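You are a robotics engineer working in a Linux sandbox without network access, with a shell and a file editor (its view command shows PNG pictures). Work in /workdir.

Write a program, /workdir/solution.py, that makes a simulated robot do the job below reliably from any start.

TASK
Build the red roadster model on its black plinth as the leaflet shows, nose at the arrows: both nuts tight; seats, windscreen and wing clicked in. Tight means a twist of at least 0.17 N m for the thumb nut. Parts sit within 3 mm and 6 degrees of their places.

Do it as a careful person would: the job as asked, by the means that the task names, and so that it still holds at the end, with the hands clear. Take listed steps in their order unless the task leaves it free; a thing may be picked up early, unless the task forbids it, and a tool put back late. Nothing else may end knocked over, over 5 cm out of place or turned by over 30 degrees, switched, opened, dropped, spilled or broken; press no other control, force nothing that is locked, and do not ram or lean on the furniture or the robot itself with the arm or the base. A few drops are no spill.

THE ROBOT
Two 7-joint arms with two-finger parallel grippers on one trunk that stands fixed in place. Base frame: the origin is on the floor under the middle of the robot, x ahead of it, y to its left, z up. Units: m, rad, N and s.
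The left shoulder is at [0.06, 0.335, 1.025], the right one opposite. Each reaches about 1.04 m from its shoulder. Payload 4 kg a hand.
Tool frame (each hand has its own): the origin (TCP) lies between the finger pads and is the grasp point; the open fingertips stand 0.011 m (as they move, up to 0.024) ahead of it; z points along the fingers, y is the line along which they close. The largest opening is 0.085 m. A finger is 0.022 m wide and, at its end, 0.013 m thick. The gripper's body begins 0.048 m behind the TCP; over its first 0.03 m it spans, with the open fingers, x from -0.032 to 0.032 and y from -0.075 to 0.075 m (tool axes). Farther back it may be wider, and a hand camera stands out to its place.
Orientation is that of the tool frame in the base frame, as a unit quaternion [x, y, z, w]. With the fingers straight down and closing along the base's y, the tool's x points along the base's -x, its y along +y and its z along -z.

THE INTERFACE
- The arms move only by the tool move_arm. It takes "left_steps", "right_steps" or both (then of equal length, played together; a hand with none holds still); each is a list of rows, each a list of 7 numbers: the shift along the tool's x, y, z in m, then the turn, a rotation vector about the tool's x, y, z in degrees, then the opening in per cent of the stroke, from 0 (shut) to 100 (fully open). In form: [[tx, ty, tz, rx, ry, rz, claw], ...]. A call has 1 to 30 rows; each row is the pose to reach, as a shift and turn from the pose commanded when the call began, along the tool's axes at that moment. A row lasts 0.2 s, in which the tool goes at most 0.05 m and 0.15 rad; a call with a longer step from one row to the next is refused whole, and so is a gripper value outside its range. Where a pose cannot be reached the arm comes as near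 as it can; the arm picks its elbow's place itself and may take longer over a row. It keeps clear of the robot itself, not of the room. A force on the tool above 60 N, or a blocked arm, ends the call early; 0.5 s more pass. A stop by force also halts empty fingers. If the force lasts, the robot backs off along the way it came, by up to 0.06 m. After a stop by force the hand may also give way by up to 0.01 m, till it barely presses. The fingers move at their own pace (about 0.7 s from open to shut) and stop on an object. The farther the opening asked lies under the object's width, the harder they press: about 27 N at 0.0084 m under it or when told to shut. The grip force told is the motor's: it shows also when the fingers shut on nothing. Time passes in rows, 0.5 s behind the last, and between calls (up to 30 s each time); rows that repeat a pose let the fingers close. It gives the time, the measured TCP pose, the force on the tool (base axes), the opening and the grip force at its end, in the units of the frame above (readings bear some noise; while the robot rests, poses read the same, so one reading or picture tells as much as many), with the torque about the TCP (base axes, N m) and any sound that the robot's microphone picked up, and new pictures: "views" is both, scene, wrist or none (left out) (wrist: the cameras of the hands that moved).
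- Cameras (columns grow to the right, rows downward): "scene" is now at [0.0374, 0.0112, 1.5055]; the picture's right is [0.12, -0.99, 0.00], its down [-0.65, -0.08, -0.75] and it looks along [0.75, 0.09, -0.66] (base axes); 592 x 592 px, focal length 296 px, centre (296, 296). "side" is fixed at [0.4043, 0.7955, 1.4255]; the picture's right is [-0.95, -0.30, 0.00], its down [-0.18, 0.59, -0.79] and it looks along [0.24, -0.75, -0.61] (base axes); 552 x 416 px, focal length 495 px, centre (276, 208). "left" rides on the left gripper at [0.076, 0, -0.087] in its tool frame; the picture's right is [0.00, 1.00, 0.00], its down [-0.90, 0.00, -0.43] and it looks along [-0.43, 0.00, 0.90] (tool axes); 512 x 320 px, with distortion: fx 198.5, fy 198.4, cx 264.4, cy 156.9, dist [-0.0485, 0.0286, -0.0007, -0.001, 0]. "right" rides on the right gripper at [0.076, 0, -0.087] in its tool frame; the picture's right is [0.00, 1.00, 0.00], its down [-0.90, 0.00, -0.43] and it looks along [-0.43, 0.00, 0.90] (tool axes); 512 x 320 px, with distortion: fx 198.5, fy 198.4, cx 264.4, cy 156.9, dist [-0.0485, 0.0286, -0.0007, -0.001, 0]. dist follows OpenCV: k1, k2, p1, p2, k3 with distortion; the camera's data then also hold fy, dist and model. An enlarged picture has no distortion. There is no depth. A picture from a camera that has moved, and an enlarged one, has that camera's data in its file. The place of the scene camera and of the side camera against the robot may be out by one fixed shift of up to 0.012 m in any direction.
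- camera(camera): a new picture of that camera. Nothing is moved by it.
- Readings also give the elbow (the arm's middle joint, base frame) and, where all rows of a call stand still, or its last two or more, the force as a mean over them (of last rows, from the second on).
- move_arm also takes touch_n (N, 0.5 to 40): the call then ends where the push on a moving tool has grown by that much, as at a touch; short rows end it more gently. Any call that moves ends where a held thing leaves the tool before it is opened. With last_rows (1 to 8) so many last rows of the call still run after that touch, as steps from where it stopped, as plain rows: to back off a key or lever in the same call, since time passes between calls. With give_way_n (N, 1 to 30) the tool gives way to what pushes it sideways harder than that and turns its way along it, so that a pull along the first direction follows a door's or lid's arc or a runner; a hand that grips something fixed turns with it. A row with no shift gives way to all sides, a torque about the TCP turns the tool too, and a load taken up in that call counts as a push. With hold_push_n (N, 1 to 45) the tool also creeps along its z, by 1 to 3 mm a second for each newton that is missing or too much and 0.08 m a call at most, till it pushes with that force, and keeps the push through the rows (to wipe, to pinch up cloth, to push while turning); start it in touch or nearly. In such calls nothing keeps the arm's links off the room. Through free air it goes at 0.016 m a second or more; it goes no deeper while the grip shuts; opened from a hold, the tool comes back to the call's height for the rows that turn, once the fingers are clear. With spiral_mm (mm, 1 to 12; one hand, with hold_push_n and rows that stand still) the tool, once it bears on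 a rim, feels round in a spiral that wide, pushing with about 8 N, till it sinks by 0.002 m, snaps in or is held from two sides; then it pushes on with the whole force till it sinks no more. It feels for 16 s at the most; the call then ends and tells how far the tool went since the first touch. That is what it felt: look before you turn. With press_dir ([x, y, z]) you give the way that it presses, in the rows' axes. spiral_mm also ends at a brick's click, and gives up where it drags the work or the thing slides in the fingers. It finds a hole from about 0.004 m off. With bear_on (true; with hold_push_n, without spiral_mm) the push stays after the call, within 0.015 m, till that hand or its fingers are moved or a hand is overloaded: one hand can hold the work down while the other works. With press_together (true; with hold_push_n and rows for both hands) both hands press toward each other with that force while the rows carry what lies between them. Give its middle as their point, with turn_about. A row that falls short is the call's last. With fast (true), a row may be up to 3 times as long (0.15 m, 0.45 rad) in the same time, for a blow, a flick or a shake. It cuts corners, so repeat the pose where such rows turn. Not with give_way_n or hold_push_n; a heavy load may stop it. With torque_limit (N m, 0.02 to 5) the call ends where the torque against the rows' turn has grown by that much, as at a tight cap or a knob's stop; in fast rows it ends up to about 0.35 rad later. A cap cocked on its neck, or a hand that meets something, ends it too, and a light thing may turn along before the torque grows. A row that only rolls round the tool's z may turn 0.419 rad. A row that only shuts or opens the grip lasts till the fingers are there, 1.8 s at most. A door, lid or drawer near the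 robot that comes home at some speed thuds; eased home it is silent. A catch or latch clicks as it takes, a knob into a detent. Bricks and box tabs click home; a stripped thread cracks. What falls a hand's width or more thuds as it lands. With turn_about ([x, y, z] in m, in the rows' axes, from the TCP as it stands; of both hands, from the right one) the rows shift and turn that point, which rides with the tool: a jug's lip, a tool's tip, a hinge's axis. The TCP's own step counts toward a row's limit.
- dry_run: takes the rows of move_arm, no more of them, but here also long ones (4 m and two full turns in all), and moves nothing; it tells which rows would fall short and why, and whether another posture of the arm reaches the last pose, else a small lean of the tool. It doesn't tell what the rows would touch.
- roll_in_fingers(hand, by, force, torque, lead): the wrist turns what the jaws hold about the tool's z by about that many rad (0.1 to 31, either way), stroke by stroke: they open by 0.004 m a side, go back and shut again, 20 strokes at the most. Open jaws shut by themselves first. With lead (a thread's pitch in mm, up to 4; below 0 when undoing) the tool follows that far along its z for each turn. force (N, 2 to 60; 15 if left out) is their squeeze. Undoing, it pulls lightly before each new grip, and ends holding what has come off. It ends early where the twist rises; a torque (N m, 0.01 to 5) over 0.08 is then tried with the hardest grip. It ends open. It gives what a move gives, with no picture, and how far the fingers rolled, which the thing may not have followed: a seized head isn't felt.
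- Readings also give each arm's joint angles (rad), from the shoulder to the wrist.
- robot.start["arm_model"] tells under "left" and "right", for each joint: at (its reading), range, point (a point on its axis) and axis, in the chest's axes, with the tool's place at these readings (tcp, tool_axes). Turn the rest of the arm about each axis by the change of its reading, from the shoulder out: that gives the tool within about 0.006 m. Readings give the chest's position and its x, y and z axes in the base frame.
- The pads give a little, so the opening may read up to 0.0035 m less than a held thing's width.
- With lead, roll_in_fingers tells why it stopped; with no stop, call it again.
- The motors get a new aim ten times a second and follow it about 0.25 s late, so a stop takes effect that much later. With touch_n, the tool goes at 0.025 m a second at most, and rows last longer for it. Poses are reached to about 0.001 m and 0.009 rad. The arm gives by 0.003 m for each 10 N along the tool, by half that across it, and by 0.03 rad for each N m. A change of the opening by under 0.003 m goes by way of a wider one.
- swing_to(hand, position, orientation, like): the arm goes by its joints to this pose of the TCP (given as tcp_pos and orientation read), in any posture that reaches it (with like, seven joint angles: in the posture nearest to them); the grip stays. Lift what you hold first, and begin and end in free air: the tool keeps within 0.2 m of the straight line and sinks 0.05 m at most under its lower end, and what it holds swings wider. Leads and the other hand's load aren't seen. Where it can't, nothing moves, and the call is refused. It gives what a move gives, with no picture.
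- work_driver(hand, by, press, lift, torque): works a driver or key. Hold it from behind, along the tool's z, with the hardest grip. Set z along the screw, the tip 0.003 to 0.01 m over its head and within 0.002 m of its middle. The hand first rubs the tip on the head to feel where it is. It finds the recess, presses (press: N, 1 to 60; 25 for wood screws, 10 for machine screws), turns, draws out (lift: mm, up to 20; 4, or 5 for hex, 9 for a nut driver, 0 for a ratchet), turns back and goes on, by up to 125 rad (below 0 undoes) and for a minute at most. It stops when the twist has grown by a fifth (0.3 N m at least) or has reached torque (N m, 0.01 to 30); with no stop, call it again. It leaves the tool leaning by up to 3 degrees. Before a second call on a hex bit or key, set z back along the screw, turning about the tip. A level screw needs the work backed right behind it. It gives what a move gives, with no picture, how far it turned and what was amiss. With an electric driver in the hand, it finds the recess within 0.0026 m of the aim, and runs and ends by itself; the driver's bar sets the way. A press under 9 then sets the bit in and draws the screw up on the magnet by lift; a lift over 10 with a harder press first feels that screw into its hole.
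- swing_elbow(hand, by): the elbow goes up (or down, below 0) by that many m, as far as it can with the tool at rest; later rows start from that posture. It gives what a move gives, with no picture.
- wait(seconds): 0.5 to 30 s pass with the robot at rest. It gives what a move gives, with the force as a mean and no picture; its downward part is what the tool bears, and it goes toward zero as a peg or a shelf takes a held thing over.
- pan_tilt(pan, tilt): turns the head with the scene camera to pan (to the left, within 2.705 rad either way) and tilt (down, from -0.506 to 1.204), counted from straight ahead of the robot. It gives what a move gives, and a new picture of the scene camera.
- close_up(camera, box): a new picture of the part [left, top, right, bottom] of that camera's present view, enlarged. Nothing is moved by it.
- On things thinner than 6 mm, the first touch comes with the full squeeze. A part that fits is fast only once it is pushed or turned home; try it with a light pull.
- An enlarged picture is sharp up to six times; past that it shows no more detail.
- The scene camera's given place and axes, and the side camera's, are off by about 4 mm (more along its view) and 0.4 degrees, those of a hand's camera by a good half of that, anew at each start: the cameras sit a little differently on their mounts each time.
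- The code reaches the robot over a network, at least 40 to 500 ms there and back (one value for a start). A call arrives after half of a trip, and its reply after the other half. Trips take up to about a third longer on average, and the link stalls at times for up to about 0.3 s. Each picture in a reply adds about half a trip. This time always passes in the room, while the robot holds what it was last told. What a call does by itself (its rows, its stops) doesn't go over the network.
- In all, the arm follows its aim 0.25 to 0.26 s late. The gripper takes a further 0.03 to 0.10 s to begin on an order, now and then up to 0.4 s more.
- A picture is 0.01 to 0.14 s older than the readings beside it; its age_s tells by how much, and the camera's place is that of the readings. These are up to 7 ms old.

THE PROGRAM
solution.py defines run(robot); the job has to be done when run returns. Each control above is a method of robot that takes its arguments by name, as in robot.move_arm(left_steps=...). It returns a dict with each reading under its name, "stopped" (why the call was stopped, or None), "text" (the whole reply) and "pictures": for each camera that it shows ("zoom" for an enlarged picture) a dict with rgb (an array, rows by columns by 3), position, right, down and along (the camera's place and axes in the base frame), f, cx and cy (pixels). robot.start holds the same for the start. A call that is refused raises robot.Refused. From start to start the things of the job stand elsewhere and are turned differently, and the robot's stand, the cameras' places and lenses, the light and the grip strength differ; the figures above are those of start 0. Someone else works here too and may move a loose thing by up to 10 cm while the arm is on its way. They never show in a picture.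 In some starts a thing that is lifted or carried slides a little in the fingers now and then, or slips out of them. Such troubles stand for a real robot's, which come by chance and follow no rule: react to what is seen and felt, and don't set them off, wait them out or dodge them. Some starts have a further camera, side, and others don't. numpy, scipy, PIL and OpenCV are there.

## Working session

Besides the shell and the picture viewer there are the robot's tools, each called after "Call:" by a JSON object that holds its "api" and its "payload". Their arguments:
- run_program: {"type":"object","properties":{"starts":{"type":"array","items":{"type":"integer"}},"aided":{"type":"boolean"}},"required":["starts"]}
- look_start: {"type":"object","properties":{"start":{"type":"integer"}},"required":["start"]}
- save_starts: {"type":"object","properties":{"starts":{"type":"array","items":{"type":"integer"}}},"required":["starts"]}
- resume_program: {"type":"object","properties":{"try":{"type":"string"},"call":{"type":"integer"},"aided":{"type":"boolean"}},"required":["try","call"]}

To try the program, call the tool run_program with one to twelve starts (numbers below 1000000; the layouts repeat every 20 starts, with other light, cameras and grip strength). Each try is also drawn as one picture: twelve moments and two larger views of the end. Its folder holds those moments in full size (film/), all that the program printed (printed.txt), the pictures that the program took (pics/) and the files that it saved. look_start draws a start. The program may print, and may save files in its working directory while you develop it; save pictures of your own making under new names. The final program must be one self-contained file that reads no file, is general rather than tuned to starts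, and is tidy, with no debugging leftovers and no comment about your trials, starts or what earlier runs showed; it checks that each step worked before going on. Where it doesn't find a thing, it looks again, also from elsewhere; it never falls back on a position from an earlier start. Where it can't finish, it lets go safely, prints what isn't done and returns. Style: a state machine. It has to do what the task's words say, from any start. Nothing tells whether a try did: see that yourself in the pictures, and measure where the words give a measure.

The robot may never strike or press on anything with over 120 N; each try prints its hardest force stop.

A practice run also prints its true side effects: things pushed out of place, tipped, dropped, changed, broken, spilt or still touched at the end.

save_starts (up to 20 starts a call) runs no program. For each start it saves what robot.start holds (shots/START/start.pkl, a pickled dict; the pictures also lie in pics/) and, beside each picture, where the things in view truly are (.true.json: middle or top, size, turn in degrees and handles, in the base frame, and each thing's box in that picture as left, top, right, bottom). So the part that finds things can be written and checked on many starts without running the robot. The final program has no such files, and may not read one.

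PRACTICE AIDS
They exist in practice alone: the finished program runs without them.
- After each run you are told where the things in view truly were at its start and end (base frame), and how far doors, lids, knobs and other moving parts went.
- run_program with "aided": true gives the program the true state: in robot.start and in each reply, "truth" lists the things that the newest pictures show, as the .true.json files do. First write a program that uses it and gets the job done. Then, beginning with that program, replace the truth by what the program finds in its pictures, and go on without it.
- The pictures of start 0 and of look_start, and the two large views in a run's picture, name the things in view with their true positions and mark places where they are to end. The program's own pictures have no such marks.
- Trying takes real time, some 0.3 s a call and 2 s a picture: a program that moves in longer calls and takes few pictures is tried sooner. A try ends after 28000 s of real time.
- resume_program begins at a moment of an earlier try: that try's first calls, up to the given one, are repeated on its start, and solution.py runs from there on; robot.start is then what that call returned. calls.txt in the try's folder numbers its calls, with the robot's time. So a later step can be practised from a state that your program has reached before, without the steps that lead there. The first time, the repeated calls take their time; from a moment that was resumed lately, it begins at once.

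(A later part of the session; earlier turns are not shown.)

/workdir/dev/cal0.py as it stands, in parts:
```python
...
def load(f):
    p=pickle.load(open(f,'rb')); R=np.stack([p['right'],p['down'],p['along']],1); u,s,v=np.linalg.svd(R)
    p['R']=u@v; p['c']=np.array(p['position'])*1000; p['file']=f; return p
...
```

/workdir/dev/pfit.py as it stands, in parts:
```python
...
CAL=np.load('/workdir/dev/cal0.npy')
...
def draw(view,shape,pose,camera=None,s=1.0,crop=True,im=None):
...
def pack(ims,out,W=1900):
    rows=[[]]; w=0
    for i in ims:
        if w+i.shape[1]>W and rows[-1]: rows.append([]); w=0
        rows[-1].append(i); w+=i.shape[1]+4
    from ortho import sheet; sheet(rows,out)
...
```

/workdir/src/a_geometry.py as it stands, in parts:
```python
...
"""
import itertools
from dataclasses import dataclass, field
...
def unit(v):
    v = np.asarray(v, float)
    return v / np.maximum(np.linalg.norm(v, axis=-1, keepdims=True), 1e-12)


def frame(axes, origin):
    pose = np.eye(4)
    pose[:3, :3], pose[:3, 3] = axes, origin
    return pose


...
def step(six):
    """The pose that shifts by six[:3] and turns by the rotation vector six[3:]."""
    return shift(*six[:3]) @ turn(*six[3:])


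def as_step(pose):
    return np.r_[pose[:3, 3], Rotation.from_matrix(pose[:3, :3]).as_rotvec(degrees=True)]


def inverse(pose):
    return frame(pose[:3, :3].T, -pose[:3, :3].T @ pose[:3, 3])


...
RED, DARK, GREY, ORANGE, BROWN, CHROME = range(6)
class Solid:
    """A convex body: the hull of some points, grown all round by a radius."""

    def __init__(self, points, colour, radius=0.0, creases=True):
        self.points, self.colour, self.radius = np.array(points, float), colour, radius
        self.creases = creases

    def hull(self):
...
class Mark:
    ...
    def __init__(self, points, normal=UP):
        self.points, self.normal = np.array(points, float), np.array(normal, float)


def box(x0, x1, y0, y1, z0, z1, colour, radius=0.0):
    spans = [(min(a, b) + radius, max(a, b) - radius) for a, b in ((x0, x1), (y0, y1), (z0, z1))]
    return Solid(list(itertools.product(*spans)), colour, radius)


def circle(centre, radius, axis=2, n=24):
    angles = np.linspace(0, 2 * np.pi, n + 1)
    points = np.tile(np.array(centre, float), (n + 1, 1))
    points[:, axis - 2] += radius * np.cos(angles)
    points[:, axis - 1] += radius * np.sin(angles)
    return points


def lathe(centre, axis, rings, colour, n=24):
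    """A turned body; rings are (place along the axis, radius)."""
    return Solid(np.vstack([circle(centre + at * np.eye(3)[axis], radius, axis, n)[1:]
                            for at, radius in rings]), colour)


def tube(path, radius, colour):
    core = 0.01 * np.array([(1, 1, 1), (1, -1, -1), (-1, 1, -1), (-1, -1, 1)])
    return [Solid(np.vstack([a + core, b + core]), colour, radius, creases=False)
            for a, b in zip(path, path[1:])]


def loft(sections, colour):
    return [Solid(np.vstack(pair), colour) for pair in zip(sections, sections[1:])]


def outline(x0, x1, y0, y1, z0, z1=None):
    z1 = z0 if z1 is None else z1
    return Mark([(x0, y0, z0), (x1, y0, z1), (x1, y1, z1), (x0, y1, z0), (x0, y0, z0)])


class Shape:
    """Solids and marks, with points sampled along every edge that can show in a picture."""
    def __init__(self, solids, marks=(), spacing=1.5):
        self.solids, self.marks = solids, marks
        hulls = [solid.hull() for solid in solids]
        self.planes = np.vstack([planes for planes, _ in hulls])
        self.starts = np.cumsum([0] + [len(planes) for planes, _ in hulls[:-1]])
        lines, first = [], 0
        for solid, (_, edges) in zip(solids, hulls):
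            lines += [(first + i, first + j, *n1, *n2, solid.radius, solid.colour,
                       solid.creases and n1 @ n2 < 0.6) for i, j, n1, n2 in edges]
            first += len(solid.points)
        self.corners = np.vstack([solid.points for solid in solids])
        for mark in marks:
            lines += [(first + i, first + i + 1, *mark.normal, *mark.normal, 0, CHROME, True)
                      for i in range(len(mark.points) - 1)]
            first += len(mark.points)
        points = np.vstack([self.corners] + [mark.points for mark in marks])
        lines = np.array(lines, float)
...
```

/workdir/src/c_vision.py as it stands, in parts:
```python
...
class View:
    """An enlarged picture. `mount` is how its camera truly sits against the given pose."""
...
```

View /tmp/m.png

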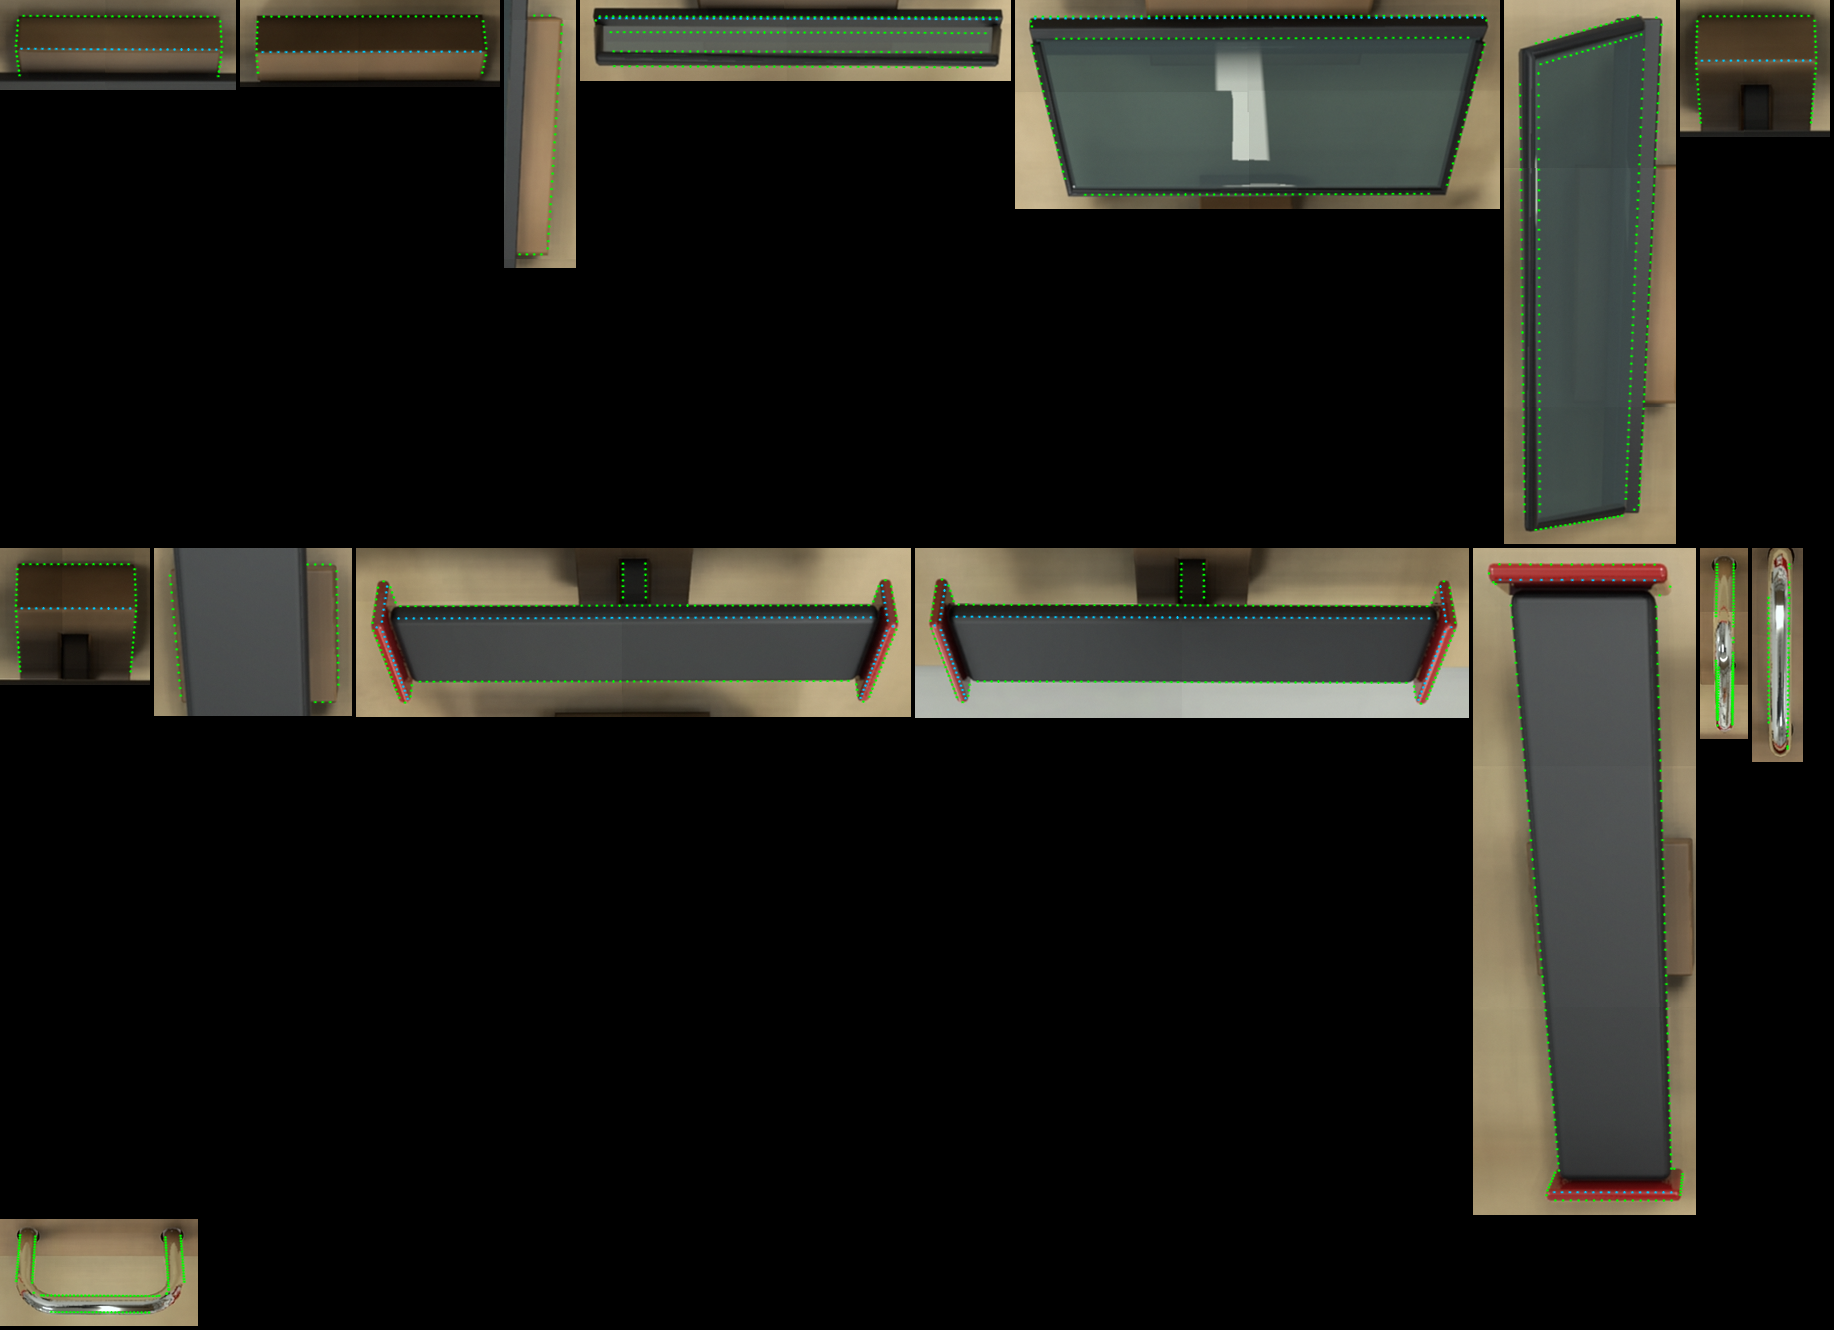

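```bash
cd /workdir; python3 - <<'E'
import pickle,glob,numpy as np
np.set_printoptions(precision=3,suppress=True,linewidth=170)
s=pickle.load(open('shots/0/start.pkl','rb'))
print(s.keys()); 
for h in('left','right'):
    m=s['arm_model'][h]; print(h,type(m)); 
    for k,v in m.items():
        print(k); 
        if isinstance(v,list) and isinstance(v[0],dict):
            for j in v: print('   ',j)
        else: print('   ',v)
print(s['text'][:1500] if 'text' in s else '')
for i in range(20):
    s=pickle.load(open(f'shots/{i}/start.pkl','rb'))
    print(i,s['left_tcp_pos'],s['right_tcp_pos'],s['left_joint angles'],s['right_joint angles'],s['head pan, tilt'],s['chest position'])
import os
fs=sorted(glob.glob('runs/004_start0/*.pkl'),key=os.path.getmtime)
for f in fs:
    if any(k in f for k in('plinth_f','pan_m','wheel','seat','wing')):
        r=pickle.load(open(f,'rb'))['reading']; h='right' if 'seat' in f or 'wing' in f else 'left'
        print(f[16:-4].ljust(16),r[h+'_joint angles'],r[h+'_elbow'])
print(r['text'])
E
```

```text
dict_keys(['stopped', 'text', 'time_s', 'left_tcp_pos', 'left_orientation', 'left_contact_force', 'left_moment', 'left_opening', 'left_finger_force', 'left_joint angles', 'left_elbow', 'right_tcp_pos', 'right_orientation', 'right_contact_force', 'right_moment', 'right_opening', 'right_finger_force', 'right_joint angles', 'right_elbow', 'chest position', 'chest axes', 'head pan, tilt', 'pictures', 'arm_model'])
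left <class 'dict'>
at
    [-0.08814, 0.30718, -0.69482, 1.52105, 0.19827, 1.38509, 2.52148]
range
    [[-3.05433, 3.05433], [-2.19911, 2.19911], [-3.05433, 3.05433], [0.03491, 2.53073], [-3.05433, 3.05433], [-2.04204, 2.04204], [-3.05433, 3.05433]]
point
    [[0.06, 0.33, -0.1284], [0.0595, 0.3354, 0.0], [0.1223, 0.3473, 0.2005], [0.1823, 0.3477, 0.4023], [0.3455, 0.2234, 0.365], [0.4302, 0.1628, 0.3455], [0.4301, 0.1626, 0.178]]
axis
    [[0.0, 0.0, -1.0], [-0.0881, 0.9961, 0.0], [0.3012, 0.0266, 0.9532], [0.5401, 0.819, -0.1936], [0.7998, -0.5711, -0.1846], [0.5811, 0.8138, 0.0], [0.0001, -0.0001, -1.0]]
slides
    [False, False, False, False, False, False, False]
tcp
    [0.4301, 0.1626, 0.036]
tool_axes
    [[-1.0, 0.0001, -0.0001], [0.0001, 1.0, -0.0001], [0.0001, -0.0001, -1.0]]
right <class 'dict'>
at
    [-0.49306, 0.5681, -0.96517, 1.53659, 0.47839, 1.28962, 2.60909]
range
    [[-3.05433, 3.05433], [-2.19911, 2.19911], [-3.05433, 3.05433], [0.03491, 2.53073], [-3.05433, 3.05433], [-2.04204, 2.04204], [-3.05433, 3.05433]]
point
    [[0.06, -0.33, -0.1284], [0.0575, -0.3347, 0.0], [0.1542, -0.3939, 0.1773], [0.2517, -0.4422, 0.3575], [0.422, -0.3352, 0.3025], [0.5096, -0.2833, 0.2731], [0.5095, -0.2831, 0.1057]]
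axis
    [[0.0, 0.0, 1.0], [0.4733, 0.8809, 0.0], [-0.474, 0.2547, -0.8429], [-0.341, 0.8295, 0.4424], [-0.8276, -0.4881, 0.2773], [-0.508, 0.8613, 0.0001], [-0.0002, -0.0002, 1.0]]
slides
    [False, False, False, False, False, False, False]
tcp
    [0.5095, -0.2831, -0.0364]
tool_axes
    [[-1.0, -0.0004, -0.0002], [-0.0004, 1.0, 0.0002], [0.0002, 0.0002, -1.0]]
time_s: 0.0
left_tcp_pos: [0.43, 0.1625, 1.0608]
left_orientation: [0.0, 1.0, 0.0, 0.0]
left_contact_force: [-0.1, 0.0, -0.3]
left_moment: [0.0, 0.03, 0.01]
left_opening: 0.0852
left_finger_force: 0.1
left_joint angles: [-0.089, 0.307, -0.695, 1.52, 0.199, 1.386, 2.522]
left_elbow: [0.1832, 0.3462, 1.4263]
right_tcp_pos: [0.5095, -0.283, 0.9883]
right_orientation: [0.0, 1.0, 0.0, 0.0]
right_contact_force: [-0.2, -0.2, 0.4]
right_moment: [-0.02, -0.05, -0.01]
right_opening: 0.0851
right_finger_force: 0.1
right_joint angles: [-0.492, 0.569, -0.965, 1.536, 0.478, 1.29, 2.609]
right_elbow: [0.2498, -0.4427, 1.3817]
chest position: [0.0, 0.0001, 1.0247]
chest axes: [[1.0, 0.0, 0.0], [0.0, 1.0, 0.0], [0.0, 0.0, 1.0]]
head pan, tilt: [0.119, 0.719]
0 [0.43, 0.1625, 1.0608] [0.5095, -0.283, 0.9883] [-0.089, 0.307, -0.695, 1.52, 0.199, 1.386, 2.522] [-0.492, 0.569, -0.965, 1.536, 0.478, 1.29, 2.609] [0.119, 0.719] [0.0, 0.0001, 1.0247]
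1 [0.5221, 0.1512, 0.996] [0.5018, -0.2082, 0.9895] [-0.002, 0.56, -0.627, 1.37, 0.328, 1.314, 2.506] [-0.264, 0.541, -0.85, 1.513, 0.417, 1.276, 2.503] [0.155, 0.899] [0.0001, 0.0, 1.025]
2 [0.4396, 0.1349, 1.095] [0.4902, -0.235, 1.0586] [0.113, 0.314, -0.511, 1.365, 0.152, 1.501, 2.527] [-0.471, 0.557, -1.176, 1.408, 0.511, 1.504, 2.461] [0.026, 0.848] [0.0, 0.0001, 1.0248]
3 [0.442, 0.1267, 1.0434] [0.4908, -0.2335, 1.0195] [-0.04, 0.407, -0.782, 1.48, 0.288, 1.372, 2.384] [-0.447, 0.56, -1.096, 1.503, 0.503, 1.382, 2.461] [0.166, 0.796] [0.0001, 0.0002, 1.0249]
4 [0.4379, 0.1402, 1.0761] [0.4846, -0.2462, 1.0365] [0.154, 0.3, -0.429, 1.435, 0.124, 1.435, 2.56] [-0.531, 0.579, -1.222, 1.491, 0.545, 1.45, 2.438] [0.185, 0.836] [-0.0, 0.0001, 1.0248]
5 [0.4434, 0.1219, 1.0674] [0.4799, -0.255, 1.0342] [0.115, 0.356, -0.555, 1.41, 0.187, 1.428, 2.475] [-0.599, 0.651, -1.374, 1.515, 0.639, 1.496, 2.36] [0.11, 0.66] [0.0001, 0.0001, 1.0248]
6 [0.4998, 0.2136, 1.0259] [0.4922, -0.2307, 0.9931] [-0.419, 0.644, -1.211, 1.442, 0.6, 1.464, 2.354] [-0.394, 0.552, -0.99, 1.555, 0.473, 1.292, 2.482] [0.042, 0.927] [0.0001, -0.0, 1.0246]
7 [0.442, 0.1261, 1.0514] [0.4962, -0.2219, 1.0376] [0.105, 0.354, -0.55, 1.463, 0.185, 1.375, 2.48] [-0.405, 0.562, -1.094, 1.433, 0.497, 1.443, 2.454] [0.215, 0.876] [-0.0, 0.0001, 1.0248]
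8 [0.4951, 0.2234, 0.9948] [0.425, -0.1752, 1.0604] [-0.215, 0.461, -0.681, 1.543, 0.298, 1.243, 2.63] [-0.185, 0.3, -0.782, 1.55, 0.213, 1.379, 2.525] [0.068, 0.878] [0.0001, -0.0, 1.0248]
9 [0.4893, 0.2364, 1.0733] [0.4661, -0.2796, 1.0504] [-0.283, 0.401, -0.756, 1.381, 0.272, 1.466, 2.681] [-0.703, 0.618, -1.429, 1.529, 0.613, 1.522, 2.412] [0.012, 0.86] [-0.0, -0.0004, 1.0246]
10 [0.5211, 0.252, 1.0057] [0.4276, -0.1695, 1.0857] [-0.501, 0.726, -1.265, 1.442, 0.689, 1.468, 2.388] [-0.168, 0.3, -0.791, 1.468, 0.213, 1.461, 2.517] [0.091, 0.909] [0.0001, -0.0, 1.0249]
11 [0.4917, 0.2316, 0.9917] [0.5473, -0.3061, 0.988] [-0.195, 0.438, -0.614, 1.567, 0.264, 1.22, 2.676] [-0.524, 0.691, -1.056, 1.408, 0.6, 1.384, 2.602] [0.082, 0.67] [0.0001, -0.0, 1.0248]
12 [0.4386, 0.1377, 1.0579] [0.5059, -0.198, 1.0266] [-0.052, 0.37, -0.752, 1.47, 0.253, 1.401, 2.433] [-0.253, 0.539, -0.902, 1.407, 0.422, 1.396, 2.489] [0.042, 0.785] [-0.0001, 0.0001, 1.0248]
13 [0.4927, 0.229, 1.0324] [0.4907, -0.2343, 1.0554] [-0.168, 0.4, -0.583, 1.471, 0.222, 1.337, 2.71] [-0.468, 0.559, -1.171, 1.417, 0.511, 1.496, 2.459] [0.098, 0.764] [-0.0001, -0.0001, 1.0246]
14 [0.4939, 0.2271, 1.0101] [0.4993, -0.2148, 1.0459] [-0.48, 0.667, -1.262, 1.508, 0.637, 1.431, 2.334] [-0.328, 0.518, -0.965, 1.398, 0.424, 1.442, 2.512] [0.089, 0.827] [0.0002, 0.0001, 1.0248]
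15 [0.5184, 0.1636, 1.0213] [0.4316, -0.1584, 1.0655] [-0.016, 0.518, -0.607, 1.344, 0.293, 1.368, 2.553] [-0.12, 0.328, -0.766, 1.497, 0.229, 1.407, 2.485] [0.024, 0.976] [0.0, 0.0001, 1.0248]
16 [0.5012, 0.2102, 1.0426] [0.5187, -0.2751, 1.0036] [-0.091, 0.417, -0.543, 1.405, 0.215, 1.379, 2.688] [-0.454, 0.571, -0.951, 1.47, 0.468, 1.342, 2.613] [0.03, 0.974] [0.0, 0.0001, 1.0248]
17 [0.4999, 0.2126, 0.9949] [0.4667, -0.2787, 1.0799] [-0.148, 0.464, -0.62, 1.518, 0.278, 1.248, 2.634] [-0.682, 0.545, -1.358, 1.45, 0.532, 1.564, 2.496] [0.089, 0.859] [0.0, -0.0001, 1.0249]
18 [0.497, 0.2198, 1.0367] [0.4727, -0.2681, 1.0753] [-0.215, 0.438, -0.705, 1.438, 0.284, 1.368, 2.641] [-0.632, 0.552, -1.323, 1.438, 0.534, 1.555, 2.482] [0.169, 0.894] [0.0, -0.0001, 1.0247]
19 [0.4895, 0.236, 1.0243] [0.4864, -0.2428, 1.0577] [-0.126, 0.377, -0.487, 1.51, 0.18, 1.299, 2.761] [-0.492, 0.534, -1.157, 1.431, 0.487, 1.487, 2.491] [0.113, 0.824] [-0.0001, 0.0002, 1.0248]
pan_m_0_0        [0.288, 1.265, -0.487, 0.019, 0.478, 1.843, 2.843] [0.4454, 0.2222, 1.1555]
plinth_f_0_0     [0.115, 0.977, -0.52, 0.983, 0.445, 1.279, 2.578] [0.4048, 0.2954, 1.2652]
wheel_0_0        [-0.321, 0.915, -0.469, 1.126, 0.398, 1.189, 3.0] [0.3734, 0.4401, 1.2864]
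pan_m_0_50       [0.489, 0.798, -0.138, 1.489, 1.058, 0.497, 1.723] [0.3284, 0.1911, 1.3204]
plinth_f_0_50    [0.524, 0.508, -0.063, 2.072, 1.604, 0.37, 1.068] [0.2383, 0.2323, 1.396]
wheel_0_50       [-0.099, 0.45, 0.143, 2.231, 0.808, -0.267, 2.494] [0.2433, 0.3545, 1.4019]
pan_m_90_45      [0.339, 1.276, -0.009, 0.042, 0.11, 1.831, 1.534] [0.4435, 0.2019, 1.1468]
plinth_f_90_45   [0.75, 1.08, 0.344, 0.771, 0.192, 1.625, 1.018] [0.3367, 0.0795, 1.2219]
wheel_90_45      [0.438, 0.822, 0.37, 1.368, 0.33, 1.115, 1.236] [0.3439, 0.2045, 1.3088]
pan_m_180_0      [0.497, 1.127, 0.253, 0.59, -0.227, 1.442, -0.358] [0.3969, 0.1542, 1.2042]
plinth_f_180_0   [0.578, 0.702, 0.311, 1.492, -0.234, 0.99, -0.206] [0.2907, 0.1855, 1.3463]
wheel_180_0      [0.084, 0.644, 0.344, 1.62, -0.255, 0.925, 0.349] [0.3129, 0.3141, 1.3616]
pan_m_270_45     [0.201, 1.141, 0.257, 0.656, -0.831, 1.377, -1.492] [0.4384, 0.2599, 1.1973]
plinth_f_270_45  [0.161, 0.759, 0.269, 1.464, -0.846, 1.14, -1.082] [0.3491, 0.29, 1.3273]
wheel_270_45     [-0.307, 0.901, 0.3, 1.178, -0.721, 1.471, -0.817] [0.3756, 0.4382, 1.2876]
seat_0_0         [-0.12, 0.93, -0.78, 1.251, 0.637, 1.215, 2.471] [0.3891, -0.3764, 1.2811]
wing_0_0         [0.044, 1.381, -0.67, 0.03, 0.665, 1.728, 3.081] [0.4696, -0.3175, 1.1089]
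seat_0_50        [0.152, 0.473, -0.447, 2.262, 1.901, 0.522, 0.862] [0.2486, -0.3062, 1.3997]
wing_0_50        [-0.363, 0.728, -0.597, 1.826, 1.651, 0.365, 1.651] [0.3158, -0.4351, 1.3449]
seat_-90_50      [0.496, 0.984, -0.332, 1.077, 0.737, 1.639, 0.668] [0.3698, -0.1695, 1.2596]
wing_-90_50      [0.312, 1.283, -0.204, 0.389, 0.81, 1.733, 1.203] [0.4434, -0.2149, 1.1454]
seat_-180_0      [0.152, 0.593, -0.251, 1.702, 0.183, 0.871, -0.48] [0.2903, -0.2975, 1.374]
wing_-180_0      [-0.072, 0.904, -0.204, 1.089, 0.173, 1.161, -0.124] [0.3887, -0.3592, 1.2858]
seat_-180_40     [0.175, 1.087, -0.119, 0.695, -0.012, 1.836, -0.253] [0.4297, -0.2727, 1.2188]
wing_-180_40     [0.003, 1.307, -0.068, 0.25, 0.049, 2.063, -0.028] [0.4647, -0.3352, 1.1357]
seat_-270_50     [-0.141, 0.723, 0.052, 1.6, -0.78, 1.119, -0.923] [0.3367, -0.3736, 1.3396]
wing_-270_50     [-0.29, 1.237, 0.103, 0.487, -0.721, 1.656, -1.213] [0.4419, -0.4466, 1.1619]
time_s: 357.2
left_tcp_pos: [0.4991, 0.4499, 1.0505]
left_orientation: [0.002, 1.0, 0.0, 0.0]
left_contact_force: [-0.4, -0.9, -0.1]
left_mean force: [-0.05, -0.05, -0.21]
left_moment: [-0.03, 0.0, 0.03]
left_opening: 0.0852
left_finger_force: 0.0
left_joint angles: [-0.827, 0.501, -0.918, 1.384, 0.394, 1.447, 3.067]
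left_elbow: [0.1902, 0.4793, 1.396]
right_tcp_pos: [0.7343, -0.3551, 0.8707]
right_orientation: [-0.668, 0.669, 0.231, 0.229]
right_contact_force: [0.0, -0.3, -0.1]
right_mean force: [0.17, -0.6, 0.04]
right_moment: [0.0, 0.01, -0.01]
right_opening: 0.0851
right_finger_force: 0.0
right_joint angles: [-0.29, 1.237, 0.103, 0.487, -0.721, 1.656, -1.213]
right_elbow: [0.4419, -0.4466, 1.1619]
right joints allow a turn about the tool's z of: [1.92, -4.363]
chest position: [0.0, 0.0001, 1.0247]
chest axes: [[1.0, 0.0, 0.0], [0.0, 1.0, 0.0], [0.0, 0.0, 1.0]]
head pan, tilt: [0.119, 0.719]
```

```bash
cd /workdir; python3 - <<'E'
p='src/a_geometry.py'; s=open(p).read()
a=s.index('def tube('); b=s.index('def loft(')
s=s[:a]+s[b:]
s=s.replace('''def outline(''','''def tube(path, radius, colour):
    """A round rod, bent in one plane."""
    path = np.array(path, float)
    legs = unit(np.diff(path, axis=0))
    normal = unit(np.cross(legs[0], legs[1]))
    before, after = np.vstack([legs[:1], legs]), np.vstack([legs, legs[-1:]])
    mitres = np.cross(normal, before + after) / (1 + (before * after).sum(1, keepdims=True))
    ring = circle((0, 0, 0), radius, n=14)[1:]
    return loft([at + ring[:, :1] * normal + ring[:, 1:2] * mitre
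                 for at, mitre in zip(path, mitres)], colour)


def outline(''')
s=s.replace('''    def __init__(self, points, colour, radius=0.0, creases=True):
        self.points, self.colour, self.radius = np.array(points, float), colour, radius
        self.creases = creases
''','''    def __init__(self, points, colour, radius=0.0):
        self.points, self.colour, self.radius = np.array(points, float), colour, radius
''').replace('''solid.radius, solid.colour,
                       solid.creases and n1 @ n2 < 0.6) for i, j, n1, n2 in edges]''','''solid.radius, solid.colour, n1 @ n2 < 0.6)
                      for i, j, n1, n2 in edges]''')
open(p,'w').write(s)
p='src/b_parts.tpl'; s=open(p).read()
s=s.replace(", DARK, creases=False)",", DARK)")
s=s.replace("*tube([(x, 0, z - 0.1), (x, 0, z)], 2.2, CHROME)]","lathe((x, 0, z), 2, [(-2.1, 0.8), (-0.9, 2.1), (0.9, 2.1), (2.1, 0.8)], CHROME, 10)]")
s=s.replace("sill, width = $3,","sill, width = $3.6,").replace("0, $0.63, DARK","0, $2.7, DARK").replace("half, bend = $20.17, $5.03","half, bend = $20.1, $8").replace("tube(corners, 1.4,","tube(corners, $1.4,")
s+='''

def fingertip(opening):
    """How far the fingers' ends stand ahead of the TCP."""
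    return np.sqrt(57.5 ** 2 - (opening / 2 - 5.5) ** 2) - 33


@functools.cache
def hand_shape(opening):
    """The gripper with its camera and wrist, in the tool frame."""
    pad, tip = opening / 2, fingertip(opening)
    links = [(11, [(pad, tip), (pad + 11, tip), (pad + 14, tip - 20), (pad + 14, tip - 38), (pad, tip - 38)]),
             (14, [(pad + 7, tip - 19), (pad + 14, tip - 19), (pad + 32, tip - 47), (pad + 32, tip - 57),
                   (pad + 5, tip - 50)]),
             (20, [(pad + 1, tip - 42), (pad + 13, tip - 39), (pad + 32, tip - 57), (62, -80), (62, -110),
                   (7, -80)])]
    solids = [Solid([(x, side * y, z) for x in (-half, half) for y, z in corners], DARK)
              for side in (1, -1) for half, corners in links]
    solids += [box(-38, 38, -42, 42, -150, -62, DARK), box(35, 100, -64, 64, -135, -92, GREY),
               lathe((0, 0, 0), 2, [(-310, 48), (-150, 48)], GREY, 8)]
    return Shape(solids, spacing=3.0)
'''
open(p,'w').write(s)
E
sed -i 's/^import itertools/import functools\nimport itertools/' src/a_geometry.py
grep -n "tube(" src/b_parts.tpl
cat > /tmp/s.py <<'E'
import sys; sys.path.insert(0,'/workdir/dev')
from pfit import *
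ims=[]
def tool(rd,h): return frame(Rotation.from_quat(rd[h+'_orientation']).as_matrix(),1000*np.array(rd[h+'_tcp_pos']))
for c in(100,60,20):
    p=pickle.load(open(f'runs/005_start0/fing_{c}.pkl','rb')); rd=p['reading']; v=View(p,step(CAL[1]))
    print(as_step(inverse(tool(rd,'right'))@v.given))
    ims.append(draw(v,hand_shape(round(1000*rd['right_opening'])),tool(rd,'right'),s=0.8,crop=False))
for i in (0,3):
  s=pickle.load(open(f'shots/{i}/start.pkl','rb'))
  for k in s['pictures']:
    if k in('left','right'): continue
    v=View(s['pictures'][k],np.eye(4)); im=None
    for h in('left','right'): im=draw(v,hand_shape(85),tool(s,h),s=3,crop=False,im=im)
    ims.append(im[:700,900:] if k=='side' else im[600:1200])
pack(ims,'/tmp/m.png')
E
python3 /tmp/s.py
```

```text
69:    solids += tube(circle((x, y, z), $9.19, 0, 12), 1.3, ORANGE)
162:    return Shape([box(-sill, sill, -width, width, 0, $2.7, DARK, 0.3), glass, *tube(corners, $1.4, DARK),
182:    return Shape(tube(path, $2.1, CHROME), spacing=1.0)
[ 75.7   -0.46 -86.24 -19.97 -20.06  88.42]
[ 75.7   -0.46 -86.24 -19.98 -20.06  88.41]
[ 75.7   -0.46 -86.24 -19.97 -20.06  88.42]
```

View /tmp/m.png

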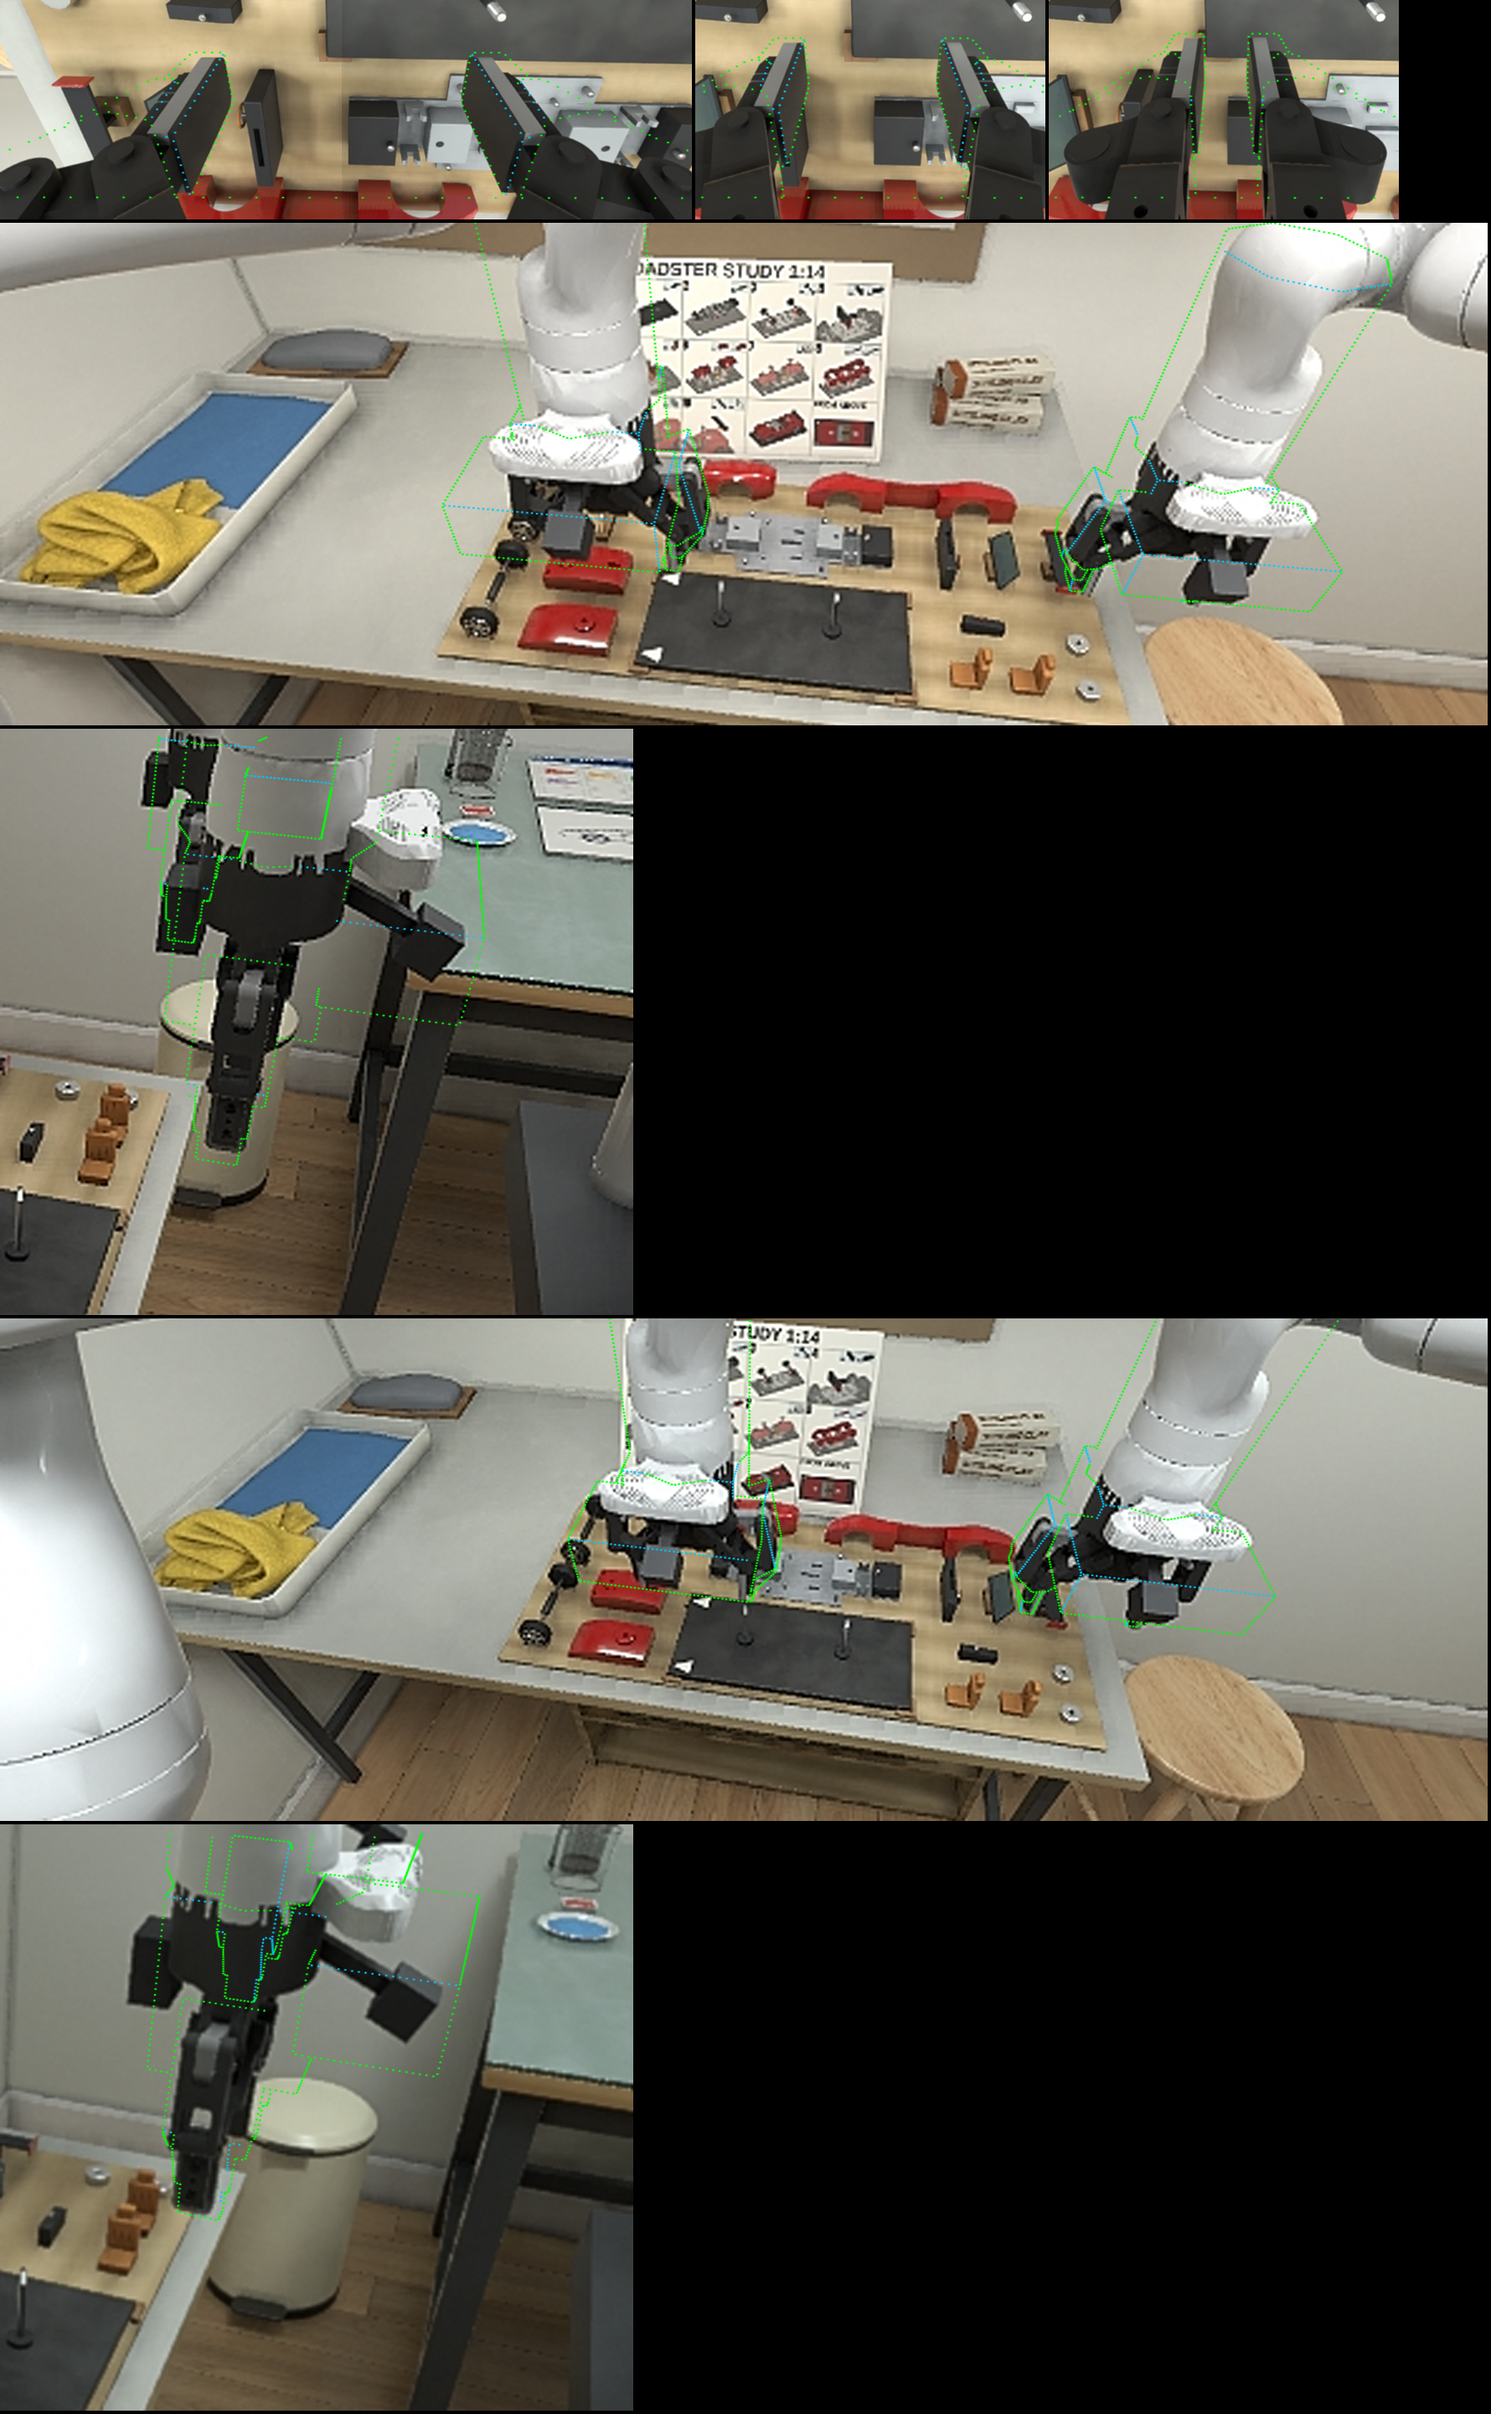

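```bash
cd /workdir; python3 - <<'E'
p='src/b_parts.tpl'; s=open(p).read()
a=s.index('@functools.cache\ndef hand_shape')
s=s[:a]+'''@functools.cache
def fingers_shape(opening):
    """The two fingers with their links, in the tool frame."""
    pad, tip = opening / 2, fingertip(opening)
    links = [(11, [(0, 0), (11, 0), (14, -20), (14, -38), (0, -38)]),
             (14, [(7, -19), (14, -19), (32, -47), (32, -57), (5, -50)]),
             (20, [(1, -42), (13, -39), (32, -57), (62 - pad, -80 - tip), (7 - pad, -80 - tip)])]
    return Shape([Solid([(x, side * (pad + y), tip + z) for x in (-half, half) for y, z in corners], DARK)
                  for side in (1, -1) for half, corners in links], spacing=2.5)


@functools.cache
def palm_shape():
    """The gripper's body with its camera and the wrist, in the tool frame."""
    return Shape([box(-38, 38, -42, 42, -150, -62, DARK), box(-20, 20, -65, 65, -110, -72, DARK),
                  box(30, 100, -16, 16, -125, -78, DARK), box(-58, -30, -20, 20, -145, -98, DARK),
                  box(30, 78, -50, 50, -195, -145, GREY),
                  lathe((0, 0, 0), 2, [(-350, 50), (-150, 50)], GREY, 8)], spacing=6.0)
'''
open(p,'w').write(s)
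E
cat > /tmp/s.py <<'E'
import json,glob,pickle,numpy as np
from PIL import Image
f=sorted(glob.glob('/workdir/runs/005_start0/pics/*.json'))
print(len(f),f[:4]); print(open(f[3]).read()[:700])
print(open('/workdir/runs/005_start0/calls.txt').read()[:900])
s=pickle.load(open('/workdir/shots/0/start.pkl','rb'))
for k,p in s['pictures'].items(): print(k,{a:(b if a!='rgb' else b.shape) for a,b in p.items()})
t=json.load(open(sorted(glob.glob('/workdir/shots/0/pics/*scene*.true.json'))[0])); print(json.dumps(t)[:3000])
E
python3 /tmp/s.py; tail -30 runs/005_start0/printed.txt
```

```text
131 ['/workdir/runs/005_start0/pics/000_left.json', '/workdir/runs/005_start0/pics/000_right.json', '/workdir/runs/005_start0/pics/000_scene.json', '/workdir/runs/005_start0/pics/000_side.json']
{"position": [0.4043, 0.7955, 1.4255], "right": [-0.9539, -0.3002, 0.0], "down": [-0.1846, 0.5866, -0.7886], "along": [0.2367, -0.7522, -0.6149], "f": 494.8, "cx": 276.0, "cy": 208.0, "age_s": 0.068}
1 1.6 s move_arm
2 2.4 s move_arm
3 5.5 s move_arm
4 8.8 s move_arm
5 8.9 s close_up
6 9.0 s close_up
7 11.0 s move_arm
8 11.1 s close_up
9 11.2 s close_up
10 13.2 s move_arm
11 13.3 s close_up
12 13.4 s close_up
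13 16.2 s move_arm
14 17.5 s move_arm
15 19.9 s move_arm
16 20.0 s close_up
17 20.1 s close_up
18 22.1 s move_arm
19 22.1 s close_up
20 22.3 s close_up
21 24.2 s move_arm
22 24.3 s close_up
23 24.4 s close_up
24 25.8 s move_arm
25 26.6 s move_arm
26 30.4 s move_arm
27 30.4 s close_up
28 30.5 s close_up
29 32.5 s move_arm
30 32.6 s close_up
31 32.7 s close_up
32 34.7 s move_arm
33 34.8 s close_up
34 34.9 s close_up
35 36.6 s move_arm
36 39.6 s move_arm
37 42.2 s move_arm
38 42.3 s close_up
39 42.4 s close_up
40 44.4 s move_arm
41 44.5 s close_up
42 44.6 s close_up
43 46.6 s move_arm
44 46.6 s close_up
45 46.7 s close_up
46 48.0 s move_arm
47 49.5 s move_arm
48 52.9 s move_arm
49 
scene {'position': array([0.0374, 0.0112, 1.5055]), 'right': array([ 0.1191, -0.9929,  0.    ]), 'down': array([-0.6545, -0.0785, -0.752 ]), 'along': array([ 0.7466,  0.0895, -0.6592]), 'f': 296.4, 'cx': 296.0, 'cy': 296.0, 'age_s': 0.022, 'rgb': (592, 592, 3)}
right {'position': array([ 0.4336, -0.2837,  1.0749]), 'right': array([ 7.e-04,  1.e+00, -6.e-04]), 'down': array([ 9.021e-01, -3.000e-04,  4.314e-01]), 'along': array([ 4.314e-01, -8.000e-04, -9.021e-01]), 'f': 198.5, 'cx': 264.4, 'cy': 156.9, 'fy': 198.4, 'dist': array([-0.0485,  0.0286, -0.0007, -0.001 ,  0.    ]), 'model': 'radial', 'age_s': 0.035, 'rgb': (320, 512, 3)}
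left {'position': array([0.3548, 0.162 , 1.1477]), 'right': array([ 7.0e-04,  1.0e+00, -1.1e-03]), 'down': array([ 9.022e-01, -1.000e-04,  4.313e-01]), 'along': array([ 0.4313, -0.0013, -0.9022]), 'f': 198.5, 'cx': 264.4, 'cy': 156.9, 'fy': 198.4, 'dist': array([-0.0485,  0.0286, -0.0007, -0.001 ,  0.    ]), 'model': 'radial', 'age_s': 0.023, 'rgb': (320, 512, 3)}
side {'position': array([0.4043, 0.7955, 1.4255]), 'right': array([-0.9539, -0.3002,  0.    ]), 'down': array([-0.1846,  0.5866, -0.7886]), 'along': array([ 0.2367, -0.7522, -0.6149]), 'f': 494.8, 'cx': 276.0, 'cy': 208.0, 'age_s': 0.068, 'rgb': (416, 552, 3)}
{"time_s": 0.0, "things": [{"name": "model floor pan", "centre": [0.743, 0.04, 0.764], "size": [0.286, 0.108, 0.032], "yaw": -90.0, "tilt": 0, "foot_top_z": [0.748, 0.78], "box": [274, 315, 356, 342]}, {"name": "model wheel set", "centre": [0.606, 0.394, 0.77], "size": [0.044, 0.124, 0.044], "yaw": -90.0, "tilt": 3, "foot_top_z": [0.747, 0.793], "box": [183, 326, 211, 365]}, {"name": "model wheel set", "centre": [0.766, 0.394, 0.77], "size": [0.044, 0.124, 0.044], "yaw": -90.0, "tilt": 3, "foot_top_z": [0.747, 0.793], "box": [202, 301, 221, 327]}, {"name": "model centre console", "centre": [0.629, -0.21, 0.761], "size": [0.05, 0.012, 0.026], "yaw": -90.0, "tilt": 0, "foot_top_z": [0.748, 0.774], "box": [382, 356, 400, 365]}, {"name": "model dashboard", "centre": [0.733, -0.176, 0.769], "size": [0.021, 0.091, 0.043], "yaw": -90.0, "tilt": 0, "foot_top_z": [0.748, 0.791], "box": [372, 318, 383, 347]}, {"name": "model bonnet", "centre": [0.563, 0.29, 0.763], "size": [0.11, 0.056, 0.03], "yaw": -90.0, "tilt": 0, "foot_top_z": [0.748, 0.778], "box": [206, 351, 246, 373]}, {"name": "model rear deck", "centre": [0.656, 0.29, 0.763], "size": [0.104, 0.056, 0.03],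 "yaw": -90.0, "tilt": 0, "foot_top_z": [0.748, 0.778], "box": [216, 329, 252, 349]}, {"name": "left model flank", "centre": [0.836, 0.208, 0.773], "size": [0.29, 0.037, 0.05], "yaw": -90.0, "tilt": 0, "foot_top_z": [0.748, 0.798], "box": [263, 295, 309, 311]}, {"name": "right model flank", "centre": [0.838, -0.128, 0.773], "size": [0.29, 0.037, 0.05], "yaw": -90.0, "tilt": 0, "foot_top_z": [0.748, 0.798], "box": [321, 299, 405, 320]}, {"name": "model roll hoop", "centre": [0.746, 0.29, 0.768], "size": [0.005, 0.045, 0.038], "yaw": -90.0, "tilt": 0, "foot_top_z": [0.749, 0.787]}, {"name": "model seat", "centre": [0.559, -0.185, 0.774], "size": [0.037, 0.029, 0.053], "yaw": -90.0, "tilt": 0, "foot_top_z": [0.748, 0.801], "box": [378, 369, 395, 386]}, {"name": "model seat", "centre": [0.559, -0.253, 0.774], "size": [0.037, 0.029, 0.053], "yaw": -90.0, "tilt": 0, "foot_top_z": [0.748, 0.801], "box": [401, 372, 420, 389]}, {"name": "thumb nut", "centre": [0.556, -0.32, 0.753], "size": [0.025, 0.025, 0.011], "yaw": -90.0, "tilt": 0, "foot_top_z": [0.748, 0.759], "box": [428, 381, 439, 391]}, {"name": "thumb nut", "centre": [0.618, -0.32, 0.753], "size": [0.025, 0.025, 0.011], "yaw": -90.0, "tilt": 0, "foot_top_z": [0.748, 0.759], "box": [424, 364, 434, 373]}, {"name": "model windscreen", "centre": [0.733, -0.246, 0.766], "size": [0.022, 0.09, 0.037], "yaw": -90.0, "tilt": 3, "foot_top_z": [0.747, 0.785], "box": [393, 323, 406, 346]}, {"name": "model rear wing", "centre": [0.733, -0.315, 0.765], "size": [0.026, 0.101, 0.033], "yaw": -90.0, "tilt": 0, "foot_top_z": [0.749, 0.782], "box": [414, 322, 429, 348]}]}
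100 0.0851 0.0
80 0.0681 0.0
60 0.0513 0.0
40 0.0339 0.0
20 0.0174 0.1
10 0.0085 0.0
0 0.0 20.0
time_s: 209.4
left_tcp_pos: [0.4999, 0.4503, 1.0501]
left_orientation: [0.003, 1.0, -0.001, -0.002]
left_contact_force: [-0.4, -0.3, 0.8]
left_mean force: [-0.09, -0.03, -0.04]
left_moment: [-0.03, 0.0, -0.01]
left_opening: 0.0852
left_finger_force: 0.1
left_joint angles: [0.466, 0.578, 1.279, 1.426, -0.55, 1.539, -2.353]
left_elbow: [0.276, 0.2312, 1.3736]
right_tcp_pos: [0.5982, -0.1002, 0.891]
right_orientation: [0.001, 1.0, -0.018, 0.0]
right_contact_force: [0.5, 0.3, 0.1]
right_mean force: [-0.04, -0.27, -0.07]
right_moment: [-0.02, 0.0, -0.03]
right_opening: 0.0
right_finger_force: 20.0
right_joint angles: [0.307, 0.808, -0.23, 1.166, 0.213, 1.206, 2.592]
right_elbow: [0.3491, -0.2419, 1.3177]
right joints allow a turn about the tool's z of: [6.283, -0.698]
chest position: [0.0, 0.0001, 1.0247]
chest axes: [[1.0, 0.0, 0.0], [0.0, 1.0, 0.0], [0.0, 0.0, 1.0]]
head pan, tilt: [0.119, 0.719]
```

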